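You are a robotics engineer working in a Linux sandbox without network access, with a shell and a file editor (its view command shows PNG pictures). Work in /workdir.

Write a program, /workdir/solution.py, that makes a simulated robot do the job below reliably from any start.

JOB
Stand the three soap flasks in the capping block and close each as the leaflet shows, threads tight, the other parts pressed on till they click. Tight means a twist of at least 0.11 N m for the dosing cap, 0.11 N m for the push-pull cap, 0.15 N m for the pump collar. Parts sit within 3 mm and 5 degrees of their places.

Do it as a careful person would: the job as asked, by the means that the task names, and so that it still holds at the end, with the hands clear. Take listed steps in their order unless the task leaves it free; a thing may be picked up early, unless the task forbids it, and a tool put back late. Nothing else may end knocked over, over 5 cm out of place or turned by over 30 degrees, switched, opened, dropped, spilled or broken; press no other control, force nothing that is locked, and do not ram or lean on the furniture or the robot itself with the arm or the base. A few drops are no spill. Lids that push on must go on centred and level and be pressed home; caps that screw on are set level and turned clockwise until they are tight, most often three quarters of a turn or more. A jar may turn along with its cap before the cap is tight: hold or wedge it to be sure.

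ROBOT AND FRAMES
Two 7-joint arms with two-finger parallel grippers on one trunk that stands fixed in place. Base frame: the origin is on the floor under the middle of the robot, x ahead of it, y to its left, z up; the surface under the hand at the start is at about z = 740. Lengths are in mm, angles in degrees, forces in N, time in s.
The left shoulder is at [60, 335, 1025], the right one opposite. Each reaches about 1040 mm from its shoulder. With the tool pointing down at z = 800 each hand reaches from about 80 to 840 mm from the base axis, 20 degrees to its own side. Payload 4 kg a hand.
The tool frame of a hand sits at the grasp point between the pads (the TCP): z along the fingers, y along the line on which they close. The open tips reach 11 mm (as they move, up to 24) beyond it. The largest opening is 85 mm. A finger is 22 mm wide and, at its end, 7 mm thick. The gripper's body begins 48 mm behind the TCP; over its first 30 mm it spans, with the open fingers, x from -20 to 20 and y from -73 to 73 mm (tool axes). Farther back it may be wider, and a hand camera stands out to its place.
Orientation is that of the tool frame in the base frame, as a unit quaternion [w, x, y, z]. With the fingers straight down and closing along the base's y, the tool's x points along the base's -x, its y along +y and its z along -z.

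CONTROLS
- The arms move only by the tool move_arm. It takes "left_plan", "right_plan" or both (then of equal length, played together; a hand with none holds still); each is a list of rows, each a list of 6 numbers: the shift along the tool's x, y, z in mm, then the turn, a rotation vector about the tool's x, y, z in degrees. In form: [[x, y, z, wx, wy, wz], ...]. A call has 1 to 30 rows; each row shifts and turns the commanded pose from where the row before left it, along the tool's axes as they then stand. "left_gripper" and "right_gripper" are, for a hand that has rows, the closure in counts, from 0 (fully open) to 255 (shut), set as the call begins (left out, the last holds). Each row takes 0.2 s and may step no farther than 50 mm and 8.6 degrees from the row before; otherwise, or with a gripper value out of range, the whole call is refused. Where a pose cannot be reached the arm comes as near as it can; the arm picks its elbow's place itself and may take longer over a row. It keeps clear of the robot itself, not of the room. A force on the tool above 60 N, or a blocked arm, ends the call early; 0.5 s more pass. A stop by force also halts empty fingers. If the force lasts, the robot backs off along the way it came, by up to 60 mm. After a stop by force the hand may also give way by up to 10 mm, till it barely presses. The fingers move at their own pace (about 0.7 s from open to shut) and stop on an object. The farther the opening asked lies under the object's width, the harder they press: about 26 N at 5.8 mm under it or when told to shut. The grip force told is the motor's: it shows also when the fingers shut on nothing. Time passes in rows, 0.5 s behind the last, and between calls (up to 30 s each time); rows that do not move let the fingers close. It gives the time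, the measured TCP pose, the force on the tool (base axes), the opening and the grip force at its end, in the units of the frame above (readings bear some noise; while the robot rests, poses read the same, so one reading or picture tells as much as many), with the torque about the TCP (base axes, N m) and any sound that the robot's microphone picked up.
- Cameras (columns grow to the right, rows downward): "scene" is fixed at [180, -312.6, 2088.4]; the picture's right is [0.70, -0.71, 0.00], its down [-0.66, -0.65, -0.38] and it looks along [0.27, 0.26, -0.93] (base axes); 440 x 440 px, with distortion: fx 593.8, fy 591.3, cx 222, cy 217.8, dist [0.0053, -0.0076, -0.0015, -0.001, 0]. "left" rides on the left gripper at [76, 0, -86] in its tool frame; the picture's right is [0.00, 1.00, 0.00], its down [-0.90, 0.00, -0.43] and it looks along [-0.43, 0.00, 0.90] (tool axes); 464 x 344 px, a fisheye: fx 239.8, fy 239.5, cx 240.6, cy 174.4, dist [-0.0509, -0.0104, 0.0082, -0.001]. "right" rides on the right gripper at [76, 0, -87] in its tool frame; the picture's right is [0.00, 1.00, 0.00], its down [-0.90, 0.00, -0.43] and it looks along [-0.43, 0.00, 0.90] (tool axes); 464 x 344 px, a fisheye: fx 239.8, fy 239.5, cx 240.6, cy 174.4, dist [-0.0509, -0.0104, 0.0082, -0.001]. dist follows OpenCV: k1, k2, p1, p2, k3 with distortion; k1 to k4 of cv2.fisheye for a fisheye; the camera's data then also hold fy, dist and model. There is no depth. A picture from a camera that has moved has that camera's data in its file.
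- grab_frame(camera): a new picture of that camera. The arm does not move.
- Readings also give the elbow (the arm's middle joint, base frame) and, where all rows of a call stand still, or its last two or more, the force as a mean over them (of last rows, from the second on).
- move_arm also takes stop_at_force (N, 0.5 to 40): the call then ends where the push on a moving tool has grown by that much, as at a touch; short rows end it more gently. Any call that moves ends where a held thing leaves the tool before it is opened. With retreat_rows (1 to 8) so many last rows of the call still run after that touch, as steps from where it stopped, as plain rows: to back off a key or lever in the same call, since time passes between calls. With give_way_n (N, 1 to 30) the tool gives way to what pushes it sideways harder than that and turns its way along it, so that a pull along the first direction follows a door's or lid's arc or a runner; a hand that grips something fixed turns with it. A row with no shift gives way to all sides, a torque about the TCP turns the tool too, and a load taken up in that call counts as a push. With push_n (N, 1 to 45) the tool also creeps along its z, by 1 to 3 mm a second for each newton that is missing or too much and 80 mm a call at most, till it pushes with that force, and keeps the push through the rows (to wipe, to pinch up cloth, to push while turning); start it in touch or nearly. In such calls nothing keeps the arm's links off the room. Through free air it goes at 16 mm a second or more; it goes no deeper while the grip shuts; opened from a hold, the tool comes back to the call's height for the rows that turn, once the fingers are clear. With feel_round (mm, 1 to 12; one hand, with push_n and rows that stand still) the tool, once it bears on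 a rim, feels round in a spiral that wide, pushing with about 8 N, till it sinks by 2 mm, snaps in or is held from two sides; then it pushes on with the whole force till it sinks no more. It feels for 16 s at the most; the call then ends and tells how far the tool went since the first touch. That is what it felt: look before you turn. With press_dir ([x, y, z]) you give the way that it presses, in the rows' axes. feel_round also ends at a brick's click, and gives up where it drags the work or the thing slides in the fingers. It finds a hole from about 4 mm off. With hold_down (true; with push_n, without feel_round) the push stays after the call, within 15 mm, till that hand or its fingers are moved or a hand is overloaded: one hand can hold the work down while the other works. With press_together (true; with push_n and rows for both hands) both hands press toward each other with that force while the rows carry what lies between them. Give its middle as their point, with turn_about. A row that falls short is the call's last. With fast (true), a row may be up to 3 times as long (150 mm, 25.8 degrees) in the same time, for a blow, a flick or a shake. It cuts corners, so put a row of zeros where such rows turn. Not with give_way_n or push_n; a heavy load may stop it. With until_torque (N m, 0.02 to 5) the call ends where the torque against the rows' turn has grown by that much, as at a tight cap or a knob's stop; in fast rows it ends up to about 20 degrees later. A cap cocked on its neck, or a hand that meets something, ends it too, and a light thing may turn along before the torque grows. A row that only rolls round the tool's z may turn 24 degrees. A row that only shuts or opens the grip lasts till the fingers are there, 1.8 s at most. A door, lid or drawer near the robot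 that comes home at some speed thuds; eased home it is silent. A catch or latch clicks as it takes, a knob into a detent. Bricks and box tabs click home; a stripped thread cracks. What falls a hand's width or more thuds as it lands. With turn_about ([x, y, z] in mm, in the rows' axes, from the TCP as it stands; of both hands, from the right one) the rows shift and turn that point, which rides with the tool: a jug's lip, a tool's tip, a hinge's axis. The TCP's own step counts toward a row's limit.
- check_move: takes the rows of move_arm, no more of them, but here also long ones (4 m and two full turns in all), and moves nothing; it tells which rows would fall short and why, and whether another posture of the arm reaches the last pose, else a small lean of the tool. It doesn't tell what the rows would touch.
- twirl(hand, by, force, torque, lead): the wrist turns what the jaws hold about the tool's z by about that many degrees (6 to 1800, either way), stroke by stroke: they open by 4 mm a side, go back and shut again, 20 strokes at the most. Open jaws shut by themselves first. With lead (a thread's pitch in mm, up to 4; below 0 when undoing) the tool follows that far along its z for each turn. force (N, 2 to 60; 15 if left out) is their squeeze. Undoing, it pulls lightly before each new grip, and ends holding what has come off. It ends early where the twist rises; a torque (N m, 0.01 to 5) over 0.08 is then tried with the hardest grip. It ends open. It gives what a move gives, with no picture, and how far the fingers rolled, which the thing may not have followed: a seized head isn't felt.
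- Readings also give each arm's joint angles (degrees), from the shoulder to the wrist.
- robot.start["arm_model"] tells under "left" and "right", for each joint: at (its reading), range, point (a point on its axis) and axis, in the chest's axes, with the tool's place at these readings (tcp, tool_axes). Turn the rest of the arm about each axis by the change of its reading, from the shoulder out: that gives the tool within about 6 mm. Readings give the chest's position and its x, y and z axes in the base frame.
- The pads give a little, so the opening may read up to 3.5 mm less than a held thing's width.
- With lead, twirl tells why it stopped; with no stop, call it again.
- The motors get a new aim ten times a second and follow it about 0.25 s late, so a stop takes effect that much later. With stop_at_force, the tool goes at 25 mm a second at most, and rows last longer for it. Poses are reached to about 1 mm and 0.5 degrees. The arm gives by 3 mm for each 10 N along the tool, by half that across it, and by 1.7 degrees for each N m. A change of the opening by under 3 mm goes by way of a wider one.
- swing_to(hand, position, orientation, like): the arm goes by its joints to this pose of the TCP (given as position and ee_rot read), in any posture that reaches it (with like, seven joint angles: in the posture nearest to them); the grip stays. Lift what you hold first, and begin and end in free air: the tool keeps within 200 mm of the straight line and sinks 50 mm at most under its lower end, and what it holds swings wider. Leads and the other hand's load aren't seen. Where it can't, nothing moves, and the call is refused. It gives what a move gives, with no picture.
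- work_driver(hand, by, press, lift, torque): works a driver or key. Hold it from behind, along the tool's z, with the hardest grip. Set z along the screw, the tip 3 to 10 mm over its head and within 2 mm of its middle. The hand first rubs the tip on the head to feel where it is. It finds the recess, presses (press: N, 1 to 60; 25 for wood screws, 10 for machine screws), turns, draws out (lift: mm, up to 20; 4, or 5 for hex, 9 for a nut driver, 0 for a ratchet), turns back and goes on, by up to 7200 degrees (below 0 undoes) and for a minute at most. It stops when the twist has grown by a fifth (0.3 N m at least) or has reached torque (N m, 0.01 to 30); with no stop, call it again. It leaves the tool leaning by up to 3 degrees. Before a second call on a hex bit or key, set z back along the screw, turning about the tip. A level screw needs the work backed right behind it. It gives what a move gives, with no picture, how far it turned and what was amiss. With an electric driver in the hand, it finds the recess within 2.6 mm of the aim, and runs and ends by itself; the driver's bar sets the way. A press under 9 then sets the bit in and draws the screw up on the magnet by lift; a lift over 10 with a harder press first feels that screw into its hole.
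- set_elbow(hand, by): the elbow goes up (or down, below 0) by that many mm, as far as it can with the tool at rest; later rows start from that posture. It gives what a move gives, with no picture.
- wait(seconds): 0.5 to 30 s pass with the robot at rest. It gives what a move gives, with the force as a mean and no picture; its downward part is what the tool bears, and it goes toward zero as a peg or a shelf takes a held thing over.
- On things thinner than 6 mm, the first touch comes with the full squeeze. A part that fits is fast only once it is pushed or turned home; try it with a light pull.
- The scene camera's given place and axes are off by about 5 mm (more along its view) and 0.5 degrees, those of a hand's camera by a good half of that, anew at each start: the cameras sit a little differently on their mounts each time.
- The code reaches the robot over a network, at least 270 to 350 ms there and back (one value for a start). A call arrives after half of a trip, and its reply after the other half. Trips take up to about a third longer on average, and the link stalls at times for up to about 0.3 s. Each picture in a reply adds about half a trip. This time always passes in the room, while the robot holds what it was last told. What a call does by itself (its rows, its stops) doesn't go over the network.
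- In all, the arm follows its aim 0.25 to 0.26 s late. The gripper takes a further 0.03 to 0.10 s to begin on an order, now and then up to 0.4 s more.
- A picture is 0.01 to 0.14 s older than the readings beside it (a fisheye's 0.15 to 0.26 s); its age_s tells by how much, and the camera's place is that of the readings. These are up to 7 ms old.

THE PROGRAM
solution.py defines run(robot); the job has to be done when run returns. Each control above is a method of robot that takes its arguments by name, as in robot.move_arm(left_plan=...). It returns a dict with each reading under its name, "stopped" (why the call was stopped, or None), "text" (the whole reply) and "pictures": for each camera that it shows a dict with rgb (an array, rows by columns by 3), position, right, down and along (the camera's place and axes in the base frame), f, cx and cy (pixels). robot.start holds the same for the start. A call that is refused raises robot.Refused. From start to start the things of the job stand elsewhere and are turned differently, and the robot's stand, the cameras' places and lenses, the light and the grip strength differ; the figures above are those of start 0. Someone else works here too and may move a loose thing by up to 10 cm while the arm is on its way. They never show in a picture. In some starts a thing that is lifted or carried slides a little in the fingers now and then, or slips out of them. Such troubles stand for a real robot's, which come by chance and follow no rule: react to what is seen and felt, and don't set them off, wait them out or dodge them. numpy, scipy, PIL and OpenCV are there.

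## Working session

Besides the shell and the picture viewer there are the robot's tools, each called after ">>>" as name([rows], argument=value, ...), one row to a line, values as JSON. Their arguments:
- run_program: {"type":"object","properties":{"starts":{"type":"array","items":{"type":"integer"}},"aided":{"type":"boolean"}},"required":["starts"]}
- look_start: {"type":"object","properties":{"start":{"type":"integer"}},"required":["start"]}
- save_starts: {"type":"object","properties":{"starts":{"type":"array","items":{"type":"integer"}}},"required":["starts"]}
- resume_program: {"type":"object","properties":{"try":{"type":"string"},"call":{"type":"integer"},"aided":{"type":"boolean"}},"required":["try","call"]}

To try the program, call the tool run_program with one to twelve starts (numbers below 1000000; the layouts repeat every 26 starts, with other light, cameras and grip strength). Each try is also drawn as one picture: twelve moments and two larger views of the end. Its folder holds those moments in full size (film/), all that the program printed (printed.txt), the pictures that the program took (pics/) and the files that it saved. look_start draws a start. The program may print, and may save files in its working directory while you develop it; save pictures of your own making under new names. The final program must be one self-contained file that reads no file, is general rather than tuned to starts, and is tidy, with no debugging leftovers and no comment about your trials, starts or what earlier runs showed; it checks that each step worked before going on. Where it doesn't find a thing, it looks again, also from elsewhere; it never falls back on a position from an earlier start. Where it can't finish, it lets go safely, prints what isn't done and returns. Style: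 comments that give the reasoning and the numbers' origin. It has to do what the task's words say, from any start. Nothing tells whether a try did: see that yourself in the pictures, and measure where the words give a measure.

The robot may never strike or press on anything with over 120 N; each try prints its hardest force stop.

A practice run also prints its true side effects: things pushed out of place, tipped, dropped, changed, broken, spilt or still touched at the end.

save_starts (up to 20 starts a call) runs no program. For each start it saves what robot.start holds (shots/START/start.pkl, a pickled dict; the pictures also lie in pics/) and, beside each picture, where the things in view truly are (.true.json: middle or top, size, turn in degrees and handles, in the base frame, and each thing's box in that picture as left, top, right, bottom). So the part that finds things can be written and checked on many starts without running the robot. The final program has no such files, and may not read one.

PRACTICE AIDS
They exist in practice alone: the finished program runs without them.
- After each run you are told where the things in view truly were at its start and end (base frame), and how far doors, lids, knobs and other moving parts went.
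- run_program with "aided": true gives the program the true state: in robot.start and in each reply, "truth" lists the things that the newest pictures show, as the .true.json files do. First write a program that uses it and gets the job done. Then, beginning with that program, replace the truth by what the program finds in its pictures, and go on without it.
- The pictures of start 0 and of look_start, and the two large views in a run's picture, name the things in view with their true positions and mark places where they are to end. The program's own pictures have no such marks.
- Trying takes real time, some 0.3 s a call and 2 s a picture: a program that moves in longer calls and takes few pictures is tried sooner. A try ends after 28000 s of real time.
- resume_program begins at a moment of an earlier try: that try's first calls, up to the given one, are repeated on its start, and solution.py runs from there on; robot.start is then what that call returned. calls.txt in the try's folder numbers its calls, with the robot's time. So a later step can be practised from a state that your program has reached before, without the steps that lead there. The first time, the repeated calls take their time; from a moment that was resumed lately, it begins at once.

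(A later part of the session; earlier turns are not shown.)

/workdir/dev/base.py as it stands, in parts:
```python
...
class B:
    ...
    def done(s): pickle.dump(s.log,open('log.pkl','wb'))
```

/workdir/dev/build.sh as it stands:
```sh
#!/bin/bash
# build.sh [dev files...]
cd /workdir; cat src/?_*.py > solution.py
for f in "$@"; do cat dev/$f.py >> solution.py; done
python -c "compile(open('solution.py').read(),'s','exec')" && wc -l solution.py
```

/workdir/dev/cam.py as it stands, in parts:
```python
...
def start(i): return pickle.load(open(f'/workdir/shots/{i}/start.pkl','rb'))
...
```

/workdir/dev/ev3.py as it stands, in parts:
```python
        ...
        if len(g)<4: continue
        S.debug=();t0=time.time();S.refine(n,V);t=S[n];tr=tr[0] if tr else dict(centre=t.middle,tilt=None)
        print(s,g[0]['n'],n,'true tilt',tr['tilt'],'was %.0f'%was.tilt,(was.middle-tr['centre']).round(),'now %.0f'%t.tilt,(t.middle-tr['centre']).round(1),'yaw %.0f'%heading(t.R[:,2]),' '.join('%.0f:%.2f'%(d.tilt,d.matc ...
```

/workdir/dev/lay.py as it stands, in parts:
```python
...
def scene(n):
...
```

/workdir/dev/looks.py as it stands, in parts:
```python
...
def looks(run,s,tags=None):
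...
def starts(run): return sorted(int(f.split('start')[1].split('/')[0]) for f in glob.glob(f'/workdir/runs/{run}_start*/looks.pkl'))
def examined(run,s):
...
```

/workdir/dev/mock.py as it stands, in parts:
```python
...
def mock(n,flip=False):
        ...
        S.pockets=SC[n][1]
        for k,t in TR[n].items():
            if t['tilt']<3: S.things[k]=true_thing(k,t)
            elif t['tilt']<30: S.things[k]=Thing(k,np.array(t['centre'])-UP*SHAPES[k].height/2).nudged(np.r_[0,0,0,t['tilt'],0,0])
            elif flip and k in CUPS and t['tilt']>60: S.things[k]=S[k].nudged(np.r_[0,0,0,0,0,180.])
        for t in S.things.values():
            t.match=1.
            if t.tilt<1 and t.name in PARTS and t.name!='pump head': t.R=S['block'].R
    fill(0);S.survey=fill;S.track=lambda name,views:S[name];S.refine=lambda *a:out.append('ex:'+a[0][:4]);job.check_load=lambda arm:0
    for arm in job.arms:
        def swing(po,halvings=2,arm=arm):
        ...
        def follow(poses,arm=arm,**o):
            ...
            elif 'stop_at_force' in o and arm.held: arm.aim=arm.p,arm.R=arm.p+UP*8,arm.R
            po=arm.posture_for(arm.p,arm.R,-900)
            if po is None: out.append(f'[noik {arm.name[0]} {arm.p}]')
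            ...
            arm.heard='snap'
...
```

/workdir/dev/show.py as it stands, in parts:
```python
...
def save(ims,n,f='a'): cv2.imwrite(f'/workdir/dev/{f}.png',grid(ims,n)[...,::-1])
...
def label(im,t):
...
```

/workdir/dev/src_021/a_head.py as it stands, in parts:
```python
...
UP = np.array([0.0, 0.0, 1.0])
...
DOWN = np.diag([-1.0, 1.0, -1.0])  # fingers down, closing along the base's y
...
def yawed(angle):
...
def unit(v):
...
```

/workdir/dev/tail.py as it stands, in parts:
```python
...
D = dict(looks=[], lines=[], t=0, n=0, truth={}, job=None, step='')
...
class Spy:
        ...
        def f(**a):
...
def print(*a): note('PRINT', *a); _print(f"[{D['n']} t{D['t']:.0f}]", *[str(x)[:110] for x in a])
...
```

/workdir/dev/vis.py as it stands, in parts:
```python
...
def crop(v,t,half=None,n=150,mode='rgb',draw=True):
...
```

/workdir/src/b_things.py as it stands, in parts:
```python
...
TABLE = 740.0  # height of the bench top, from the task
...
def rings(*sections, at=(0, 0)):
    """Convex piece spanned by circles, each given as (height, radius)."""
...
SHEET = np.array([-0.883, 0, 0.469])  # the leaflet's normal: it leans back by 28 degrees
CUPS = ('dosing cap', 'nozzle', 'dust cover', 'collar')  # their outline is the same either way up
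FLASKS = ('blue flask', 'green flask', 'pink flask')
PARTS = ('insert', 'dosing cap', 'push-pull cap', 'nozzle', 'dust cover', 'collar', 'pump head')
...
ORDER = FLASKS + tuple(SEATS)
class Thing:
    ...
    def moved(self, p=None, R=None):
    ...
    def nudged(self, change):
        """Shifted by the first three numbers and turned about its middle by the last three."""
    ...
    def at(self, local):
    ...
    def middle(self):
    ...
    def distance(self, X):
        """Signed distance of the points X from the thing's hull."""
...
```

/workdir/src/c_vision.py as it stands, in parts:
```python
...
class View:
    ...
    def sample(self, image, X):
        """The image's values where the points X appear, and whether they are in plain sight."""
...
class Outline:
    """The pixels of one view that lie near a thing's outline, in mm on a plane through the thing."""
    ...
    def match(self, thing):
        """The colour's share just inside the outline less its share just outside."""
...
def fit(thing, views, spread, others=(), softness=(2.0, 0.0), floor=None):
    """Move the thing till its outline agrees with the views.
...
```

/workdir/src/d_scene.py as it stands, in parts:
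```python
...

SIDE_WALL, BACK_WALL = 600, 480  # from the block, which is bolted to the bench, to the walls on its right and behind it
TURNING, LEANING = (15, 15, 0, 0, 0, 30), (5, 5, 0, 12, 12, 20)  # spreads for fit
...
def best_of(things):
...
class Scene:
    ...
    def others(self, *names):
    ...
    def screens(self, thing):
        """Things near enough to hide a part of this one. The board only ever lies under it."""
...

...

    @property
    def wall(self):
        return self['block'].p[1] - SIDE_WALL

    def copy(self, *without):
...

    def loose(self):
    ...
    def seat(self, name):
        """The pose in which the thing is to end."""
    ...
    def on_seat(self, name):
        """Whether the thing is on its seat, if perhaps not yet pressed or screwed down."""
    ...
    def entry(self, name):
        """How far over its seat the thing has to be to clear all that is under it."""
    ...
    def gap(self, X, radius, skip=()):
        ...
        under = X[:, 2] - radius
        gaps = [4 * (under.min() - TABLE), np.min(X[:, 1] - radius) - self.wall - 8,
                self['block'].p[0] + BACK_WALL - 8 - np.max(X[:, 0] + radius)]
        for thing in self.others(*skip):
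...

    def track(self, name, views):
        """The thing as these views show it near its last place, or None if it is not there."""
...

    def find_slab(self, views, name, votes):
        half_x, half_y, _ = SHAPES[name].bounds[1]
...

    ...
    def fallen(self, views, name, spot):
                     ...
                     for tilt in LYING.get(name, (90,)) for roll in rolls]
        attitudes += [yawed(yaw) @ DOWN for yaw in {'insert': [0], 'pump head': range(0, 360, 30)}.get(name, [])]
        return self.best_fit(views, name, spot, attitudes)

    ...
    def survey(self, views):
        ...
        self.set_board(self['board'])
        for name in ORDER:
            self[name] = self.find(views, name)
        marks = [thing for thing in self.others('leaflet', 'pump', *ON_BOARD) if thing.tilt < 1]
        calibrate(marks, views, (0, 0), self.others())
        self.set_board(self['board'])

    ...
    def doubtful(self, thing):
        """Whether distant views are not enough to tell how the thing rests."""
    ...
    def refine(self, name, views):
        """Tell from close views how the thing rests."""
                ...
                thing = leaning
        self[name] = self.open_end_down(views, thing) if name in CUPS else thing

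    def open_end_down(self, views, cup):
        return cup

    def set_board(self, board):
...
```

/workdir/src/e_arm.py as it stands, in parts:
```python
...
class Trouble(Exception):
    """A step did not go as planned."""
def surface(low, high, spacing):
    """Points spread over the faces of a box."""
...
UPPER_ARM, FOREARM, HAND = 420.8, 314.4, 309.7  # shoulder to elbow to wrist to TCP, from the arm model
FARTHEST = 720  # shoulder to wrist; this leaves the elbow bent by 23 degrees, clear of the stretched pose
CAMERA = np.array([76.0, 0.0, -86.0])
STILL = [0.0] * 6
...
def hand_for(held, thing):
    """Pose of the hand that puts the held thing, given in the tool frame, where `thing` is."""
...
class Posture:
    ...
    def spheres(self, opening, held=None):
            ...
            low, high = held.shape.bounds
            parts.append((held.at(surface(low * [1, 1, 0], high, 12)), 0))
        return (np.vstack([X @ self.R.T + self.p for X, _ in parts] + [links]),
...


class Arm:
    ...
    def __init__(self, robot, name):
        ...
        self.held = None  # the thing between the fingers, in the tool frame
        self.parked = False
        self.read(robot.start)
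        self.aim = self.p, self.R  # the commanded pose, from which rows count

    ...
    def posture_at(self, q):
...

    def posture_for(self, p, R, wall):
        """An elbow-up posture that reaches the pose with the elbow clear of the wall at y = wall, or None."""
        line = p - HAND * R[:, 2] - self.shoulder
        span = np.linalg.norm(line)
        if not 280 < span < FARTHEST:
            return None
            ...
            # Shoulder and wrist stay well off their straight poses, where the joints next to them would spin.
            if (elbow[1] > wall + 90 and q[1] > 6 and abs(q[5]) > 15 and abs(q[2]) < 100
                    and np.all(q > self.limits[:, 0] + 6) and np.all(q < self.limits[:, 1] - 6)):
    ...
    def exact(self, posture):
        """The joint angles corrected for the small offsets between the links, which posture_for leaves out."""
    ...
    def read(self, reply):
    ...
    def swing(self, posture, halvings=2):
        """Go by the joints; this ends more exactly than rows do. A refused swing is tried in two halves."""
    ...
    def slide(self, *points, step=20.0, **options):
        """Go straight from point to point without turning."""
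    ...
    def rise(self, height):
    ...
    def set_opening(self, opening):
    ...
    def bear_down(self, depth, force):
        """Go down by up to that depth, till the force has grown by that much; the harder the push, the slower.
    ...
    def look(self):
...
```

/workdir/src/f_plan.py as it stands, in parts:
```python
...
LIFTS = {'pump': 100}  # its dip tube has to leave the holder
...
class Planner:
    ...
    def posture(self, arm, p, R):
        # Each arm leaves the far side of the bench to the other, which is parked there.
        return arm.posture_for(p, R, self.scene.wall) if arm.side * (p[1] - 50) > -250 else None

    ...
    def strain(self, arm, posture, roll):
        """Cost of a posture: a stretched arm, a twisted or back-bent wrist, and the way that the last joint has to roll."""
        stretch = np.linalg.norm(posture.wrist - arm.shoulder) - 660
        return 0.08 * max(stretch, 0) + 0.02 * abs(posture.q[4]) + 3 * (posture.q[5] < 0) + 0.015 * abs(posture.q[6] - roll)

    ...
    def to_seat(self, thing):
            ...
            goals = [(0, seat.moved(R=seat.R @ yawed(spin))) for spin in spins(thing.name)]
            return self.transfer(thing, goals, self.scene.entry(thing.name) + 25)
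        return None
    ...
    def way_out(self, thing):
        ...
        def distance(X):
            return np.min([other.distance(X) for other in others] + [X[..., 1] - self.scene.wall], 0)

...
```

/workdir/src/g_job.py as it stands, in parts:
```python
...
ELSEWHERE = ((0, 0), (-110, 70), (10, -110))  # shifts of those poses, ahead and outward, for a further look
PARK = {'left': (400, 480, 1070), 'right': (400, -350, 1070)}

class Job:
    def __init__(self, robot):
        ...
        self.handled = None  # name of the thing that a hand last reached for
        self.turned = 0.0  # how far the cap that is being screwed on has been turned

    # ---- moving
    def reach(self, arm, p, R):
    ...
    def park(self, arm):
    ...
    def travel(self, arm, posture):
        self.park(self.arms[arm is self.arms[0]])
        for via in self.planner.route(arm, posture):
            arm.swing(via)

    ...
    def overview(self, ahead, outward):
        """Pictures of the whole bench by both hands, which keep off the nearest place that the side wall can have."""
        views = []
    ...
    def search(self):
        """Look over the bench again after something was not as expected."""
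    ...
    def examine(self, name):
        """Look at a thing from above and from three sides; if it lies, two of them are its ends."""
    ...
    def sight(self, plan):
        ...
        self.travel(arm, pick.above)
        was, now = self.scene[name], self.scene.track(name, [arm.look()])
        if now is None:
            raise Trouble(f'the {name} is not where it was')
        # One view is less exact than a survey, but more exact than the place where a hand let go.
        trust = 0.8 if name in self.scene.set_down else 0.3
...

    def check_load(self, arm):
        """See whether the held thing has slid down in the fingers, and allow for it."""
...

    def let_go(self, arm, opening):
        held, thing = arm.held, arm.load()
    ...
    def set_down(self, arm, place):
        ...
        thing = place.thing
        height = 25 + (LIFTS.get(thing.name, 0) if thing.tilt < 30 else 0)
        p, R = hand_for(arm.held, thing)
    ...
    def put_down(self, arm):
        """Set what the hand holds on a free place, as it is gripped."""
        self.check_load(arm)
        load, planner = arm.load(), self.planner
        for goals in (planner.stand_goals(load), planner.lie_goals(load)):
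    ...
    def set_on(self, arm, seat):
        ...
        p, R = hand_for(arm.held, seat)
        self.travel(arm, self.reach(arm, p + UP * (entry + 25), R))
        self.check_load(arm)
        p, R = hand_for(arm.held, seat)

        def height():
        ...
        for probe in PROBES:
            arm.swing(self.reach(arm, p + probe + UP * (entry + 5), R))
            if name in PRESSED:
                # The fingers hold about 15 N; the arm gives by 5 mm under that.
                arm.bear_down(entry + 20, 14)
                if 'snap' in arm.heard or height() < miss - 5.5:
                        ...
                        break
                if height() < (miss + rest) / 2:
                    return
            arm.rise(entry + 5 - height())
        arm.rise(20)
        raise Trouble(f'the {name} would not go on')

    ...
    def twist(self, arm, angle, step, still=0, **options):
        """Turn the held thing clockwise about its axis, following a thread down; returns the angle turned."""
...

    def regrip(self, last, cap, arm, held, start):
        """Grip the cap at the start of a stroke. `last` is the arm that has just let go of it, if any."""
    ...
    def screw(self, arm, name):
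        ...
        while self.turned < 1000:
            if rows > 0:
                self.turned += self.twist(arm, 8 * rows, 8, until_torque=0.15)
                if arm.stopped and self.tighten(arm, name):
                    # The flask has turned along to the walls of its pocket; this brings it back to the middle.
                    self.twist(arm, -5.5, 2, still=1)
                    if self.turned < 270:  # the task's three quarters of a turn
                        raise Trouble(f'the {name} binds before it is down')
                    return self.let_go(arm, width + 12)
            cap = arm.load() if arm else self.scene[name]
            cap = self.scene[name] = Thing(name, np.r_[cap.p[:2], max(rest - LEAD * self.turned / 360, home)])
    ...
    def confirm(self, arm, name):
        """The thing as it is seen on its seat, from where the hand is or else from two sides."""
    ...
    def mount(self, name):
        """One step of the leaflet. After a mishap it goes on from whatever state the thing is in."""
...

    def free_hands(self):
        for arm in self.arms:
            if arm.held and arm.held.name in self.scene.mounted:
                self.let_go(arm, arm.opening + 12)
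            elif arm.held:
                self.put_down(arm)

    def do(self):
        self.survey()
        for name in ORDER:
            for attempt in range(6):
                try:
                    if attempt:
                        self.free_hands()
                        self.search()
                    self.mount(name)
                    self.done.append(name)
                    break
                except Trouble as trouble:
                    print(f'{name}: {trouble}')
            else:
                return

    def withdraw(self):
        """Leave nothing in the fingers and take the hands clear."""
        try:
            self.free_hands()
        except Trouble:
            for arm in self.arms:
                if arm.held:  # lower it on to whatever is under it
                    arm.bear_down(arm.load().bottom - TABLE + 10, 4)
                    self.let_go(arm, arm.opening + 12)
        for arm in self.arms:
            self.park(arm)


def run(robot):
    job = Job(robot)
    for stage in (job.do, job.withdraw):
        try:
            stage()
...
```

```bash
cd /workdir && python - <<'E'
s=open('src/d_scene.py').read()
s=s.replace("SIDE_WALL, BACK_WALL = 600, 480  # from the block, which is bolted to the bench, to the walls on its right and behind it",
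"SIDE_WALL, BACK_WALL = 600, 480  # from the block, which is bolted to the bench, to the walls on both sides and behind it")
s=s.replace('''    @property
    def wall(self):
        return self['block'].p[1] - SIDE_WALL
''','''    def wall_distance(self, X):
        x, y, _ = self['block'].p
        return np.minimum(SIDE_WALL - np.abs(X[..., 1] - y), BACK_WALL - (X[..., 0] - x))
''')
s=s.replace('''        gaps = [4 * (under.min() - TABLE), np.min(X[:, 1] - radius) - self.wall - 8,
                self['block'].p[0] + BACK_WALL - 8 - np.max(X[:, 0] + radius)]''','''        gaps = [4 * (under.min() - TABLE), np.min(self.wall_distance(X) - radius) - 8]''')
open('src/d_scene.py','w').write(s)
s=open('src/e_arm.py').read()
s=s.replace('''    def posture_for(self, p, R, wall):
        """An elbow-up posture that reaches the pose with the elbow clear of the wall at y = wall, or None."""
        line = p - HAND * R[:, 2] - self.shoulder
        span = np.linalg.norm(line)
        if not 280 < span < FARTHEST:''','''    def posture_for(self, p, R, wall=NEAREST_WALL):
        """An elbow-up posture that reaches the pose, or None. wall: how far out the wall on this arm's side is."""
        wrist = p - HAND * R[:, 2]
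        line = wrist - self.shoulder
        span = np.linalg.norm(line)
        if not 280 < span < FARTHEST or wrist[0] < TRUNK:''')
s=s.replace("if (elbow[1] > wall + 90 and","if (self.side * elbow[1] < wall - 90 and")
s=s.replace("CAMERA = np.array","TRUNK = 220  # the wrist stays this far ahead of the trunk's axis\nNEAREST_WALL = 500  # taken for the side walls till the block is found: the robot stands up to 100 mm off the middle\nCAMERA = np.array")
open('src/e_arm.py','w').write(s)
s=open('src/f_plan.py').read()
s=s.replace("        return arm.posture_for(p, R, self.scene.wall) if arm.side * (p[1] - 50) > -250 else None",
"        wall = SIDE_WALL + arm.side * self.scene['block'].p[1]\n        return arm.posture_for(p, R, wall) if arm.side * (p[1] - 50) > -250 else None")
s=s.replace("[X[..., 1] - self.scene.wall]","[self.scene.wall_distance(X)]")
open('src/f_plan.py','w').write(s)
s=open('src/g_job.py').read()
s=s.replace(", -500)",")").replace("'left': (400, 480, 1070)","'left': (400, 450, 1070)")
s=s.replace('''"""Pictures of the whole bench by both hands, which keep off the nearest place that the side wall can have."""''','''"""Pictures of the whole bench by both hands."""''')
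open('src/g_job.py','w').write(s)
s=open('dev/mock.py').read()
s=s.replace("arm.R,-900)","arm.R,900)")
open('dev/mock.py','w').write(s)
E
grep -n "wall" src/*.py | cut -c1-150; cd dev; cat > /tmp/v.py <<'E'
import sys;sys.path.insert(0,'/workdir/dev')
from looks import *
rows=[]
for name in ('nozzle','collar','dust cover'):
  for s in (2,5):
    for g in examined('023',s):
        if g[0]['name']!=name: continue
        ax=g[-1].get('axis');S=g[0]['S'];S.refine(name,[l['view'] for l in g]);t=S[name]
        if s==5 and abs(ax[2])>.5 and name!='dust cover': continue
        if s==2 and g[0]['n'] in(106,130): continue
        rows+=[show.label(crop(l['view'],t,n=120,draw=False),f"{s} {l['n']} {unit(l['view'].given_p-t.middle)@ax:.1f}") for l in g]
show.save(rows,12)
E
python /tmp/v.py
```

```text
src/c_vision.py:117:                # Sunlit bench and walls are bright too, but only the leaflet has thin dark lines all over.
src/d_scene.py:4:SIDE_WALL, BACK_WALL = 600, 480  # from the block, which is bolted to the bench, to the walls on both sides and behind it
src/d_scene.py:54:    def wall_distance(self, X):
src/d_scene.py:98:        gaps = [4 * (under.min() - TABLE), np.min(self.wall_distance(X) - radius) - 8]
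src/e_arm.py:22:NEAREST_WALL = 500  # taken for the side walls till the block is found: the robot stands up to 100 mm off the middle
src/e_arm.py:89:    def posture_for(self, p, R, wall=NEAREST_WALL):
src/e_arm.py:90:        """An elbow-up posture that reaches the pose, or None. wall: how far out the wall on this arm's side is."""
src/e_arm.py:109:            if (self.side * elbow[1] < wall - 90 and q[1] > 6 and abs(q[5]) > 15 and abs(q[2]) < 100
src/f_plan.py:81:        wall = SIDE_WALL + arm.side * self.scene['block'].p[1]
src/f_plan.py:82:        return arm.posture_for(p, R, wall) if arm.side * (p[1] - 50) > -250 else None
src/f_plan.py:195:            return np.min([other.distance(X) for other in others] + [self.scene.wall_distance(X)], 0)
src/g_job.py:356:                    # The flask has turned along to the walls of its pocket; this brings it back to the middle.
```

View /workdir/dev/a.png

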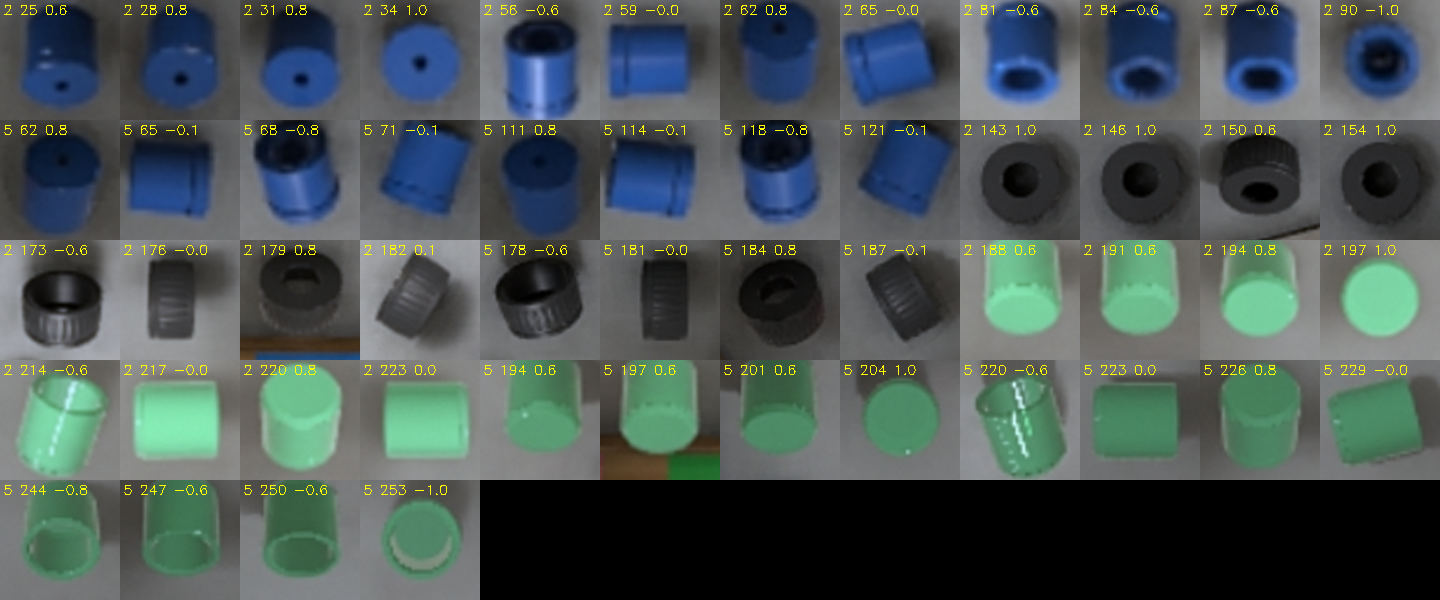

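```bash
cd /workdir/dev; cat > /tmp/v.py <<'E'
import sys;sys.path.insert(0,'/workdir/dev')
from looks import *
FACE={'dosing cap':(4,15),'nozzle':(3,7),'dust cover':(3,12),'collar':(9.5,14)}
res={}
for run,s in (('023',2),('023',5),('023',11)):
    for g in examined(run,s):
        name=g[0]['name']
        if name not in CUPS or g[-1].get('axis') is None: continue
        ax=g[-1].get('axis');S=g[0]['S'];S.refine(name,[l['view'] for l in g]);t=S[name]
        for l in g:
            v=l['view'];d=unit(v.given_p-t.middle);c=d@t.R[:,2]
            if abs(c)<.4: continue
            z=t.shape.height*(c>0)
            X=t.at(rings(*[(z,r) for r in np.linspace(*FACE[name],8)]))
            rgb,ok=v.sample(v.rgb/v.camera.cast,X);rgb=rgb[ok]+8
            if ok.mean()<.9: continue
            sp=lambda a:np.ptp(np.percentile(a,[10,90]))
            res.setdefault((name,'closed' if d@ax>0 else 'open'),[]).append((abs(c),sp(np.log(rgb.max(1))),sp(np.log(rgb.min(1)/rgb.max(1)))))
for k in sorted(res): print(k,' '.join('%.1f:%.2f/%.2f'%r for r in res[k]))
E
python /tmp/v.py
```

```text
('collar', 'closed') 1.0:0.08/0.03 1.0:0.09/0.03 0.6:0.06/0.04 1.0:0.07/0.03 0.8:0.33/0.06 0.6:0.14/0.03 0.8:0.14/0.05 0.8:0.13/0.02 1.0:0.17/0.03 0.8:0.45/0.08 0.8:0.18/0.05 0.6:0.07/0.05 0.6:0.12/0.04 1.0:0.31/0.03 0.8:0.36/0.05
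('collar', 'open') 0.6:0.88/0.18 0.6:0.96/0.11 0.6:1.25/0.19
('dosing cap', 'closed') 0.8:0.29/0.13 0.6:0.05/0.09 0.6:0.05/0.06 0.9:0.02/0.13 1.0:0.19/0.12 0.8:0.24/0.13 0.8:0.20/0.18
('dosing cap', 'open') 0.6:0.29/0.36 0.6:0.85/0.76 0.6:0.56/0.59 0.6:0.88/0.73 1.0:1.34/0.82 0.6:0.33/0.32 0.6:0.95/0.66 0.6:0.56/0.68 0.6:0.87/0.67 1.0:1.21/0.68 0.6:0.27/0.26 0.6:1.02/0.74 0.6:0.59/0.40 0.6:0.83/0.66 1.0:1.25/0.85
('dust cover', 'closed') 0.6:0.05/0.09 0.6:0.05/0.09 0.8:0.05/0.10 1.0:0.02/0.05 0.8:0.02/0.05 0.6:0.06/0.17 0.6:0.08/0.16 0.6:0.03/0.07 1.0:0.03/0.05 0.8:0.02/0.05 1.0:0.03/0.04 0.6:0.04/0.05 0.8:0.03/0.04 1.0:0.03/0.05
('dust cover', 'open') 0.6:0.47/0.23 0.6:0.42/0.30 0.8:0.28/0.13 0.6:0.14/0.12 0.6:0.23/0.07 1.0:0.07/0.30
('nozzle', 'closed') 0.6:0.16/0.14 0.8:0.07/0.10 0.8:0.08/0.11 1.0:0.04/0.08 0.8:0.26/0.16 0.8:0.34/0.12 0.6:0.08/0.14 0.6:0.09/0.11 0.6:0.11/0.13 1.0:0.16/0.08 1.0:0.15/0.11 1.0:0.15/0.12 0.6:0.09/0.15 1.0:0.15/0.15 0.8:0.30/0.12 0.8:0.20/0.15 0.6:0.07/0.09 0.6:0.11/0.11 0.6:0.06/0.16 1.0:0.09/0.13 0.6:0.21/0.17 0.8:0.04/0.10 0.9:0.09/0.16 1.0:0.05/0.11
('nozzle', 'open') 0.6:0.68/0.57 0.6:0.86/0.41 0.6:0.99/0.35 0.6:1.25/0.34 1.0:1.21/0.54 0.8:0.79/0.51 0.8:0.70/0.45 0.6:1.12/0.47 0.6:1.11/0.54 0.6:1.38/0.53 1.0:1.55/0.72 0.8:0.67/0.35
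```

```bash
cd /workdir && python - <<'E'
s=open('src/b_things.py').read()
s=s.replace("CUPS = ('dosing cap', 'nozzle', 'dust cover', 'collar')  # their outline is the same either way up\n",
"""# Cups have the same outline either way up. For each: two radii between which its closed end is flat, and
# how uneven that ring may look: twice as much as a flat end does in close views, half as much as a hollow one.
CUPS = {'dosing cap': (4, 15, 0.55), 'nozzle': (3, 7, 0.6), 'dust cover': (3, 12, 0.22), 'collar': (9.5, 14, 0.6)}
""")
open('src/b_things.py','w').write(s)
s=open('src/d_scene.py').read()
s=s.replace('''    def open_end_down(self, views, cup):
        return cup
''','''    def right_way_round(self, views, cup):
        """The cup with its axis running from its open end to its closed one."""
        inner, outer, limit = CUPS[cup.name]
        hollow = 0.0  # evidence that the end taken for the closed one is the open one
        for view in views:
            facing = unit(view.given_p - cup.middle) @ cup.R[:, 2]
            face = cup.at(rings(*[(cup.shape.height * (facing > 0), r) for r in np.linspace(inner, outer, 8)]))
            rgb, ok = view.sample(view.rgb / view.camera.cast + 8, face)  # the 8 keeps dark grain from counting
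            lines = np.linspace(face[-24:], view.given_p, 40)[1:]
            if abs(facing) > 0.4 and ok.all() and all(other.distance(lines).min() > 0 for other in self.screens(cup)):
                low, high = np.percentile(np.log([rgb.max(1), rgb.min(1) / rgb.max(1)]), [10, 90], axis=1)
                hollow += np.sign(facing) * np.log(np.sum(high - low) / limit + 0.01)
        self.ends = round(hollow, 1)
        flipped = cup.nudged(np.r_[0, 0, 0, 180 * cup.R[:, 0]])
        flipped.match = cup.match
        return flipped if hollow > 0 else cup
''').replace("self.open_end_down(views, thing)","self.right_way_round(views, thing)")
s=s.replace('''        attitudes += [yawed(yaw) @ DOWN for yaw in {'insert': [0], 'pump head': range(0, 360, 30)}.get(name, [])]
''','''        if name in PARTS and name != 'push-pull cap':  # these have a flat top to stand on
            attitudes += [yawed(yaw) @ DOWN for yaw in range(0, 360, 30 if name == 'pump head' else 360)]
''')
open('src/d_scene.py','w').write(s)
s=open('dev/ev3.py').read()
s=s.replace("S.debug=();","S.debug=();S.ends='';ax=g[-1].get('axis');").replace("'%.0fs'%","'' if ax is None else 'OK' if ax@t.R[:,2]>.9 else 'WRONG','%.0fs'%")
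open('dev/ev3.py','w').write(s)
E
cd dev; python ev3.py 023:2,5,11 022:3,9 | awk '{$5="";print}' | cut -c1-120 | sed 's/was .* now/now/; s/  */ /g' | head -56
cat > ev4.py <<'E'
"check_load and vanished flasks"
from looks import *
R={}
for run,s in (('022',9),('022',3)):
  for l in looks(run,s,['check_load']):
    n,p,Rr=l['held'];v=l['view'];true=Thing(n,l['p']+l['R']@p,l['R']@Rr);out=[]
    for slid in ((0,6,12,25,40) if n in FLASKS else (0,4,8)):
        load=true.moved(true.p+UP*slid);drops = (0, 12, 24, 36) if load.name in FLASKS else (0,)
        seen = best_of([fit(load.moved(load.p - UP * drop), [v], (0, 0, 10, 0, 0, 0), softness=(3, 1.5)) for drop in drops])
        out.append('%d:%.1f(%.2f)'%(slid,load.p[2]-seen.p[2],seen.match))
    print(s,n,*out)
E
python ev4.py | head -20
```

```text
2 25 nozzle true 0 now 0 [ 0.1 -0.2 0. ] yaw -66 0:0.90 180:0.93 -4.6 OK 1s
2 56 nozzle true 89 now 90 [-0. -0.5 1.2] yaw -180 0:0.84 90:0.95 1.1 OK 1s
2 81 nozzle true 180 now 180 [0. 0.4 0. ] yaw 120 0:0.92 180:0.94 3.6 OK 1s
2 106 nozzle true 89 now 90 [-0.1 -0.3 1.2] yaw -141 0:0.83 90:0.92 1.0 OK 1s
2 130 nozzle true 0 now 0 [-0.4 -0.1 0. ] yaw -56 0:0.93 180:0.93 -3.8 OK 1s
2 143 collar true 0 now 0 [ 0.4 -0.1 0. ] yaw -67 0:0.91 180:0.68 -6.8 OK 1s
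2 173 collar true 90 now 180 [ 5.7 -0.4 -7. ] yaw 0 0:0.20 180:0.54 -0.6 WRONG 1s
2 188 dust cover tilt 0 now 0 [-0.1 0.6 0.5] yaw -57 0:0.75 180:0.81 -2.4 OK 1s
2 214 dust cover tilt 89 now 90 [ 0.5 0.5 -0.2] yaw -180 0:0.57 90:0.91 2.2 OK 1s
2 245 dosing cap tilt 89 now 90 [1.1 0.2 1. ] yaw -180 0:0.51 90:0.95 0.4 OK 1s
2 271 dosing cap tilt 180 now 180 [ 0.3 -0.3 0. ] yaw 118 0:0.91 180:0.95 4.3 OK 1s
5 25 dosing cap tilt 0 now 0 [-0.3 -0.4 -0.5] yaw -20 0:0.91 180:0.92 11:0.58 -4.8 OK 1s
5 38 nozzle true 0 now 0 [ 1.1 -0.8 0. ] yaw -39 0:0.93 180:0.93 -3.1 OK 1s
5 62 nozzle true 89 now 90 [-0.5 -0.3 1.2] yaw 159 0:0.83 90:0.94 -1.0 OK 1s
5 86 nozzle true None now 180 [0. 0. 0.] yaw 151 0:0.92 180:0.93 4.5 OK 1s
5 111 nozzle true 89 now 90 [-0.9 -0.3 1.2] yaw 139 0:0.83 90:0.94 -1.1 OK 1s
5 137 nozzle true 0 now 0 [-0.5 -0.7 0. ] yaw -19 0:0.93 180:0.93 -4.2 OK 1s
5 149 collar true 0 now 0 [ 0.2 -0.8 0. ] yaw -15 0:0.86 180:0.58 -4.8 OK 1s
5 178 collar true 90 now 90 [1.4 0.1 0.5] yaw -178 0:0.26 90:0.68 0.8 OK 1s
5 194 dust cover tilt 0 now 0 [-0.9 0.3 0.5] yaw -15 0:0.72 180:0.76 -1.6 OK 1s
5 220 dust cover tilt 89 now 90 [ 0.6 -0.4 -0.2] yaw 180 0:0.60 90:0.92 2.2 OK 1s
5 244 dust cover tilt 180 now 180 [-0.1 -0. 0.5] yaw 0 0:0.55 180:0.76 -1.5 OK 1s
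5 268 dosing cap tilt 89 now 90 [ 0.4 -0.3 1. ] yaw 179 0:0.50 90:0.94 0.5 OK 1s
5 298 dosing cap tilt 180 now 180 [-0.6 -0.3 0. ] yaw 162 0:0.95 180:0.95 4.2 OK 1s
11 25 pump head tilt 0 now 0 [ 7. -4.6 0. ] yaw 0 0:0.81 73:0.24 20:0.43 OK 5s
11 39 nozzle true 0 now 0 [-0.9 0.4 0. ] yaw -1 0:0.87 180:0.88 -4.0 OK 1s
11 69 collar true 0 now 0 [-0.3 -0.7 0. ] yaw 3 0:0.81 180:0.71 -4.3 OK 1s
11 95 collar true 90 now 90 [ 1.4 -0.2 0.5] yaw 180 0:0.27 90:0.65 1.2 OK 1s
11 110 dust cover tilt 0 now 0 [-0.5 0.3 0.5] yaw -85 0:0.76 180:0.82 3.9 OK 1s
11 144 dosing cap tilt 89 now 90 [ 0.2 -0.3 1. ] yaw 179 0:0.50 90:0.93 0.3 OK 1s
11 172 dosing cap tilt None now 180 [0. 0. 0.] yaw 176 0:0.91 180:0.94 4.1 OK 1s
3 25 dosing cap tilt 90 now 90 [ 0.9 -0.3 1. ] yaw -6 0:0.51 90:0.90 -2.0 1s
3 120 dosing cap tilt 90 now 90 [1. 0.2 1. ] yaw 180 0:0.47 90:0.93 0.7 1s
3 143 dosing cap tilt 90 now 90 [ 0.1 -0.1 1. ] yaw -0 0:0.44 90:0.92 0.9 1s
3 169 dosing cap tilt None now 180 [0. 0. 0.] yaw 108 0:0.94 180:0.93 4.3 1s
3 256 dosing cap tilt 180 now 180 [0.3 0.1 0. ] yaw 92 0:0.95 180:0.94 4.2 1s
3 342 dosing cap tilt None now 180 [0. 0. 0.] yaw 104 0:0.96 180:0.94 4.1 1s
3 428 dosing cap tilt 180 now 180 [ 0. -0.1 0. ] yaw 104 0:0.96 180:0.94 4.1 1s
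3 514 dosing cap tilt None now 180 [0. 0. 0.] yaw 105 0:0.95 180:0.95 4.2 1s
3 600 dosing cap tilt 180 now 180 [ 0.2 -0.1 0. ] yaw 108 0:0.95 180:0.95 4.2 1s
9 45 nozzle true 0 now 0 [-0.8 -0.6 -0.5] yaw 45 0:0.82 180:0.85 -2.4 1s
9 68 nozzle true 0 now 0 [-1.5 -0.2 -0.5] yaw 53 0:0.77 180:0.79 -2.2 1s
9 89 nozzle true 0 now 0 [-0.8 -0.4 -0.5] yaw -82 0:0.76 180:0.83 2.6 1s
9 130 nozzle true 0 now 0 [-0.5 -0.2 -0.5] yaw 46 0:0.78 180:0.81 -2.3 1s
9 167 nozzle true 0 now 0 [-0.6 -0.8 -0.5] yaw 47 0:0.78 180:0.82 -2.8 1s
9 190 nozzle true 0 now 0 [-1.3 -0.8 -0.5] yaw 99 0:0.76 180:0.84 2.1 1s
9 211 nozzle true 0 now 0 [-1.1 -0.2 -0.5] yaw 54 0:0.76 180:0.82 -2.6 1s
9 232 nozzle true 0 now 0 [-1.8 -0.6 -0.5] yaw -87 0:0.76 180:0.83 2.1 1s
9 253 nozzle true 0 now 0 [-1.1 -0.2 -0.5] yaw -82 0:0.75 180:0.82 2.5 1s
9 274 nozzle true 0 now 0 [-1.4 -0.8 -0.5] yaw 46 0:0.77 180:0.82 -2.9 1s
9 295 nozzle true 0 now 0 [-0.6 -0.4 -0.5] yaw 53 0:0.77 180:0.82 -2.5 1s
9 321 nozzle true 0 now 0 [-0.1 -0.8 0. ] yaw 48 0:0.87 180:0.89 -4.4 1s
9 blue flask 0:0.0(0.00) 6:0.0(0.00) 12:0.0(0.00) 25:0.0(0.00) 40:0.0(0.00)
9 green flask 0:0.0(0.00) 6:0.0(0.00) 12:0.0(0.00) 25:0.0(0.00) 40:0.0(0.00)
9 pink flask 0:0.0(0.00) 6:0.0(0.00) 12:0.0(0.00) 25:0.0(0.00) 40:0.0(0.00)
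9 insert 0:0.0(0.00) 4:0.0(0.00) 8:0.0(0.00)
9 dosing cap 0:0.2(0.75) 4:4.2(0.75) 8:8.0(0.75)
9 push-pull cap 0:-0.7(0.74) 4:3.3(0.74) 8:7.3(0.74)
9 nozzle 0:0.0(0.00) 4:0.0(0.00) 8:0.0(0.00)
9 dust cover 0:-4.2(0.77) 4:-0.6(0.78) 8:3.2(0.78)
9 pump 0:0.0(0.00) 4:0.0(0.00) 8:0.0(0.00)
9 collar 0:-0.5(-0.28) 4:-4.4(0.20) 8:-0.4(0.19)
9 pump head 0:-8.1(0.42) 4:-4.3(0.42) 8:-0.3(0.42)
3 blue flask 0:0.0(0.00) 6:0.0(0.00) 12:0.0(0.00) 25:0.0(0.00) 40:0.0(0.00)
3 green flask 0:0.0(0.00) 6:0.0(0.00) 12:0.0(0.00) 25:0.0(0.00) 40:0.0(0.00)
3 pink flask 0:0.0(0.00) 6:0.0(0.00) 12:0.0(0.00) 25:0.0(0.00) 40:0.0(0.00)
3 insert 0:11.5(0.31) 4:15.4(0.31) 8:0.0(0.00)
3 dosing cap 0:-0.4(0.82) 4:3.6(0.82) 8:7.5(0.82)
3 dosing cap 0:0.3(0.80) 4:4.2(0.80) 8:8.2(0.80)
3 dosing cap 0:-0.8(0.78) 4:3.1(0.79) 8:7.1(0.79)
3 dosing cap 0:1.2(0.81) 4:5.1(0.81) 8:9.1(0.81)
3 dosing cap 0:-0.9(0.78) 4:3.1(0.78) 8:6.8(0.77)
```

```bash
cd /workdir && python - <<'E'
s=open('src/d_scene.py').read()
s=s.replace('''        if name in PARTS and name != 'push-pull cap':  # these have a flat top to stand on
''','''        if name in ('insert', 'dust cover', 'pump head'):  # these look different on their heads
''')
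open('src/d_scene.py','w').write(s)
E
cd dev; cat > ev5.py <<'E'
"is a neighbour still there?"
from looks import *
R={}
for run,ss in (('021',starts('021')),('022',[3,9]),('023',[2,5,11])):
  for s in ss:
    for l in looks(run,s,['sight','pick']):
        S,v=l['S'],l['view']
        for t in S.loose():
            if t.name==l['step'] or t.name not in l['truth']: continue
            d=np.linalg.norm(t.middle-v.given_p)
            if d>330: continue
            o=Outline(v,t,2,S.screens(t))
            if not o.usable or o.share<.7: continue
            moved=np.linalg.norm((np.array(l['truth'][t.name]['centre'])-t.middle)[:2])
            g=t.moved(t.p+[60,30,0]);og=Outline(v,g,2,S.screens(g))
            R.setdefault(t.name,[]).append((o.match(t),moved,og.match(g) if og.usable else np.nan,s,l['n']))
for k,a in R.items():
    a=np.array(a);ok=a[:,1]<15
    print(k,len(a),'present min',np.sort(a[ok,0])[:5].round(2),'moved',a[~ok,0].round(2)[:5],'empty',np.nanpercentile(a[:,2],[50,90,99]).round(2))
E
python ev5.py
```

```text
green flask 7 present min [0.57 0.6  0.6  0.62 0.68] moved [] empty [-0.03  0.    0.  ]
insert 11 present min [0.79 0.93 0.94 0.95 0.96] moved [] empty [0.   0.01 0.02]
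nozzle 25 present min [0.84 0.85 0.9  0.91 0.92] moved [] empty [0. 0. 0.]
dust cover 25 present min [0.33 0.42 0.57 0.59 0.65] moved [ 0.   -0.01] empty [0. 0. 0.]
pump head 20 present min [0.67 0.74 0.75 0.79 0.84] moved [] empty [0.   0.01 0.16]
collar 18 present min [0.07 0.33 0.38 0.42 0.5 ] moved [] empty [-0.  0.  0.]
dosing cap 8 present min [0.87 0.95 0.95 0.98 0.98] moved [] empty [0. 0. 0.]
pink flask 8 present min [0.71 0.77 0.8  0.82 0.82] moved [] empty [0.   0.03 0.03]
push-pull cap 9 present min [0.88 0.89 0.91 0.92 0.94] moved [] empty [0. 0. 0.]
```

```bash
cd /workdir/dev; cat > ev5.py <<'E'
"is a neighbour still there?"
from looks import *
N=0
for run,ss in (('021',starts('021')),('022',[3,9]),('023',[2,5,11])):
  for s in ss:
    for l in looks(run,s,['sight','pick']):
        S,v=l['S'],l['view']
        for t in S.loose():
            if t.name==l['step']: continue
            d=np.linalg.norm(t.middle-v.given_p)
            if d>450: continue
            o=Outline(v,t,2,S.others(t.name,'board'))
            if not o.usable or o.share<.7: continue
            N+=1
            moved=t.name in l['truth'] and np.linalg.norm((np.array(l['truth'][t.name]['centre'])-t.middle)[:2]).round()
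            if o.match(t)<.2: print(run,s,l['n'],t.name,'%.2f'%o.match(t),round(d),moved)
print(N)
E
python ev5.py
```

```text
022 3 91 collar 0.07 194 2.0
023 2 231 dust cover 0.00 311 69.0
023 2 259 dust cover -0.01 292 69.0
188
```

```bash
cd /workdir && python - <<'E'
def sub(f,*pairs):
    s=open(f).read()
    for a,b in pairs:
        if isinstance(a,tuple):
            i=s.index(a[0]);j=s.index(a[1],i);s=s[:i]+b+s[j:]
        else:
            assert a in s,(f,a);s=s.replace(a,b)
    open(f,'w').write(s)
open('dev/sub.py','w').write('''def sub(f,*pairs):
    f='/workdir/src/'+f+'.py';s=open(f).read()
    for a,b in pairs:
        if isinstance(a,tuple):
            i=s.index(a[0]);j=s.index(a[1],i) if a[1] else len(s);s=s[:i]+b+s[j:]
        else:
            assert a in s,(f,a);s=s.replace(a,b)
    open(f,'w').write(s)
''')
sub('src/d_scene.py',
("    def find_slab(",'''    def vanished(self, view):
        """The loose things whose places lie near and in plain sight, yet show nothing of them."""
        outlines = [(thing, Outline(view, thing, 2, self.others(thing.name, 'board'))) for thing in self.loose()
                    if np.linalg.norm(thing.middle - view.given_p) < 450]
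        return [thing for thing, outline in outlines if outline.usable and outline.share > 0.7 and outline.match(thing) < 0.05]

    def find_slab('''),
("    def wall_distance(",'''    def top_under(self, thing):
        """Height of the highest thing that this one is in or over."""
        column = np.linspace(np.r_[thing.middle[:2], TABLE], thing.middle, 30)
        return max([TABLE] + [other.top for other in self.others(thing.name, 'leaflet')
                              if other.distance(column).min() < thing.shape.radius])

    def wall_distance('''))
sub('src/e_arm.py',
("            parts.append((held.at(surface(low * [1, 1, 0], high, 12)), 0))",
 "            X = held.at(surface(low * [1, 1, 0], high, 12))\n            parts += [(X, 0), (X - SAG * self.R[2], 0)]"),
("CAMERA = np.array","SAG = 12  # how far a held thing may have slid down in the fingers unnoticed\nCAMERA = np.array"),
("        self.parked = False\n        self.read(robot.start)","        self.parked = False\n        self.shunned = []  # joint angles at which, or on the way to which, something went wrong\n        self.read(robot.start)"))
sub('src/f_plan.py',
('''        """Cost of a posture: a stretched arm, a twisted or back-bent wrist, and the way that the last joint has to roll."""
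        stretch = np.linalg.norm(posture.wrist - arm.shoulder) - 660
        return 0.08 * max(stretch, 0) + 0.02 * abs(posture.q[4]) + 3 * (posture.q[5] < 0) + 0.015 * abs(posture.q[6] - roll)''',
'''        """Cost of a posture: a stretched arm, a twisted or back-bent wrist, the last joint's roll to it, and mishaps there."""
        stretch, q = np.linalg.norm(posture.wrist - arm.shoulder) - 660, posture.q
        mishaps = sum(np.abs(q - shunned).max() < 20 for shunned in arm.shunned)
        return 0.08 * max(stretch, 0) + 0.02 * abs(q[4]) + 3 * (q[5] < 0) + 0.015 * abs(q[6] - roll) + 6 * mishaps'''),
("self.scene.entry(thing.name) + 25)","self.scene.entry(thing.name) + 30)"))
sub('src/g_job.py',
("        self.turned = 0.0  # how","        self.heading_for = None  # the arm that last set out for a posture, and that posture\n        self.unsure = []  # names of the things that need a closer look\n        self.missed = {}  # name -> the place where a hand last did not see the thing\n        self.turned = 0.0  # how"),
("        self.park(self.arms[arm is self.arms[0]])\n","        self.park(self.arms[arm is self.arms[0]])\n        self.heading_for = arm, posture\n"),
('''        for name in ORDER:
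            if self.scene.doubtful(self.scene[name]):
                self.examine(name)
''','''        self.unsure = [name for name in ORDER if self.scene.doubtful(self.scene[name])]
'''),
(("        was, now = self.scene[name], self.scene.track(name, [arm.look()])","        # One view is"),'''        view = arm.look()
        was, now = self.scene[name], self.scene.track(name, [view])
        for thing in self.scene.vanished(view) + [was] * (now is None):
            # A thing that a search has found again where it was missed merely does not show from here.
            if np.linalg.norm(thing.middle - self.missed.get(thing.name, 0)) > 4:
                self.missed[thing.name] = thing.middle
                raise Trouble(f'the {thing.name} is not where it was')
        now = now or was
'''),
(("    def check_load(","    def let_go("),""),
("        height = 25 + (LIFTS","        height = 30 + (LIFTS"),
("        self.check_load(arm)\n        load, planner","        load, planner"),
('''        self.travel(arm, self.reach(arm, p + UP * (entry + 25), R))
        self.check_load(arm)
        p, R = hand_for(arm.held, seat)
''','''        self.travel(arm, self.reach(arm, p + UP * (entry + 30), R))
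        # A flask can slide far before the fingers lose it; its bottom then arrives that much earlier.
        hover, inside = (entry + 25, entry - 5) if name in FLASKS else (entry + SAG, (miss + rest) / 2)
'''),
("p + probe + UP * (entry + 5), R))","p + probe + UP * hover, R))"),
("arm.bear_down(entry + 20, 14)","arm.bear_down(hover + 12, 14)"),
("if height() < (miss + rest) / 2:","if height() < inside:"),
("            arm.rise(entry + 5 - height())\n        arm.rise(20)\n","            arm.rise(hover - height())\n"),
('''                    if self.turned < 270:  # the task's three quarters of a turn
                        raise Trouble(f'the {name} binds before it is down')
''','''                    if self.turned < 270:  # the task's three quarters of a turn
                        self.undo(arm, self.turned - before)
                        raise Trouble(f'the {name} binds before it is down')
'''),
("            if rows > 0:\n","            if rows > 0:\n                before = self.turned\n"),
("    def regrip(",'''    def undo(self, arm, angle):
        """Turn a cap that has gone on crooked back by the last stroke, and take it off if a light pull will do."""
        self.turned += self.twist(arm, -angle - 15, 8)
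        if self.turned < 0 and not arm.slide(arm.aim[0] + UP * 20, step=1, stop_at_force=3):
            self.scene.mounted.remove(arm.held.name)

    def regrip('''),
('''            self.turned = 0.0
            if not scene.on_seat(name):''','''            self.turned = 0.0
            if not scene.on_seat(name):'''),
(("    def free_hands(","def run("),'''    def free_hands(self):
        """Take the hands up out of whatever they are at, and empty them."""
        for arm in self.arms:
            if arm.held and arm.held.name in self.scene.mounted:
                self.let_go(arm, arm.opening + 12)
            elif arm.held:
                arm.rise(max(self.scene.top_under(arm.load()) - arm.load().bottom, 0) + SAG + 5)
                self.put_down(arm)
            elif not arm.parked and arm.p[2] < 950:  # higher than that it is clear of the closed flasks
                arm.rise(30)

    def recover(self, name):
        if self.heading_for:
            arm, posture = self.heading_for
            arm.shunned.append(posture.q)
        self.free_hands()
        if name in self.scene.mounted:
            self.confirm(None, name)
        self.search()

    def do(self):
        self.survey()
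        for name in ORDER:
            for attempt in range(8):
                try:
                    if attempt:
                        self.recover(name)
                    while self.unsure:
                        self.examine(self.unsure.pop())
                    self.mount(name)
                    self.done.append(name)
                    break
                except Trouble as trouble:
                    print(f'{name}: {trouble}')
            else:
                return

    def withdraw(self):
        """Leave nothing in the fingers and take the hands clear."""
        try:
            self.free_hands()
        except Trouble:
            for arm in self.arms:
                if arm.held:  # lower it on to whatever is under it
                    arm.bear_down(arm.load().bottom - TABLE + 10, 4)
                    self.let_go(arm, arm.opening + 12)
        if self.scene.things:  # before that, the hands are still up where they look from
            for arm in self.arms:
                self.park(arm)


'''))
E
cat > dev/x4.py <<'E'


# ======== experiment: drop things on the way to their seats
DROPS = {0: ['blue flask', 'nozzle', 'collar'], 2: ['insert', 'push-pull cap', 'pump head'], 5: ['dosing cap', 'dust cover', 'pump'], 11: ['green flask', 'pump', 'collar'],
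         12: ['pink flask', 'insert', 'dust cover'], 15: ['nozzle', 'pump head', 'push-pull cap']}
_set_on = Job.set_on
def _drop(job, arm, seat):
    if 'todo' not in D:
        q = np.array(D['job'].arms[0].robot.start['left_position']); D['todo'] = None
        for s, names in DROPS.items():
            if np.abs(pickle.load(open(f'/workdir/shots/{s}/start.pkl', 'rb'))['left_position'] - q).max() < 1: D['todo'] = list(names)
    if seat.name in (D['todo'] or []):
        D['todo'].remove(seat.name)
        p, R = hand_for(arm.held, seat); goal = job.reach(arm, p + UP * (job.scene.entry(seat.name) + 30), R)
        job.park(job.arms[arm is job.arms[0]])
        route = job.planner.route(arm, goal); u = np.random.default_rng(int(arm.p[0])).uniform(.2, .9)
        arm.swing(arm.posture_at(arm.q + u * (arm.exact(route[0]) - arm.q)))
        print('DROP', seat.name, arm.load().p)
        held, arm.held = arm.held, None; arm.set_opening(arm.opening + 8); arm.held = held; arm.set_opening(0)
    return _set_on(job, arm, seat)
Job.set_on = _drop
E
python - <<'E'
import pickle
for s in (0,2,5,11,12,15): print(s,pickle.load(open(f'/workdir/shots/{s}/start.pkl','rb'))['left_position'])
E
sed -i 's/job.check_load=lambda arm:0/S.vanished=lambda v:[]/' dev/mock.py; python dev/mock.py 0 3
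```

```text
0 [493.5, 227.8, 1065.1]
2 [438.5, 138.4, 1055.6]
5 [538.5, 321.2, 1003.2]
11 [432.4, 156.2, 1085.1]
12 [415.9, 195.8, 1094.1]
15 [508.3, 192.5, 1040.5]
0: blue:L0/0 gree:L0/0 pink:L0/0 inse:L0/0 dosi:R24/24 push:L0/0 nozz:L0/0 dust:L0/0 pump:R12/12 coll:R12/12 pump-ead:R12/12 | t563 cpu46
3: ex:dosi blue:L0/0 gree:L0/0 pink:R0/0 inse:R12/12 dosi:R21/18* ex:dosi dosi:R44/46* ex:dosi dosi:L0/0 push:R12/12 nozz:R24/24 dust:R12/12 pump:R12/12 coll:R12/12 pump-ead:R12/12 | t783 cpu56
```

```bash
cd /workdir && python - <<'E'
s=open('dev/x4.py').read()
a=s.index("        q = np.array(D['job']");b=s.index("    if seat.name in (D['todo']")
s=s[:a]+"""        x = D['job'].arms[0].robot.start['left_position'][0]
        D['todo'] = list(DROPS[min({493.5: 0, 438.5: 2, 538.5: 5, 432.4: 11, 415.9: 12, 508.3: 15}.items(), key=lambda k: abs(k[0] - x))[1]])
"""+s[b:]
open('dev/x4.py','w').write(s)
E
cat dev/x4.py | tail -18; dev/build.sh tail x4; grep -n "check_load\|SAG" src/*.py | cut -c1-140
```

```text
# ======== experiment: drop things on the way to their seats
DROPS = {0: ['blue flask', 'nozzle', 'collar'], 2: ['insert', 'push-pull cap', 'pump head'], 5: ['dosing cap', 'dust cover', 'pump'], 11: ['green flask', 'pump', 'collar'],
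         12: ['pink flask', 'insert', 'dust cover'], 15: ['nozzle', 'pump head', 'push-pull cap']}
_set_on = Job.set_on
def _drop(job, arm, seat):
    if 'todo' not in D:
        x = D['job'].arms[0].robot.start['left_position'][0]
        D['todo'] = list(DROPS[min({493.5: 0, 438.5: 2, 538.5: 5, 432.4: 11, 415.9: 12, 508.3: 15}.items(), key=lambda k: abs(k[0] - x))[1]])
    if seat.name in (D['todo'] or []):
        D['todo'].remove(seat.name)
        p, R = hand_for(arm.held, seat); goal = job.reach(arm, p + UP * (job.scene.entry(seat.name) + 30), R)
        job.park(job.arms[arm is job.arms[0]])
        route = job.planner.route(arm, goal); u = np.random.default_rng(int(arm.p[0])).uniform(.2, .9)
        arm.swing(arm.posture_at(arm.q + u * (arm.exact(route[0]) - arm.q)))
        print('DROP', seat.name, arm.load().p)
        held, arm.held = arm.held, None; arm.set_opening(arm.opening + 8); arm.held = held; arm.set_opening(0)
    return _set_on(job, arm, seat)
Job.set_on = _drop
1999 solution.py
src/e_arm.py:23:SAG = 12  # how far a held thing may have slid down in the fingers unnoticed
src/e_arm.py:56:            parts += [(X, 0), (X - SAG * self.R[2], 0)]
src/g_job.py:263:        hover, inside = (entry + 25, entry - 5) if name in FLASKS else (entry + SAG, (miss + rest) / 2)
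src/g_job.py:438:                arm.rise(max(self.scene.top_under(arm.load()) - arm.load().bottom, 0) + SAG + 5)
```

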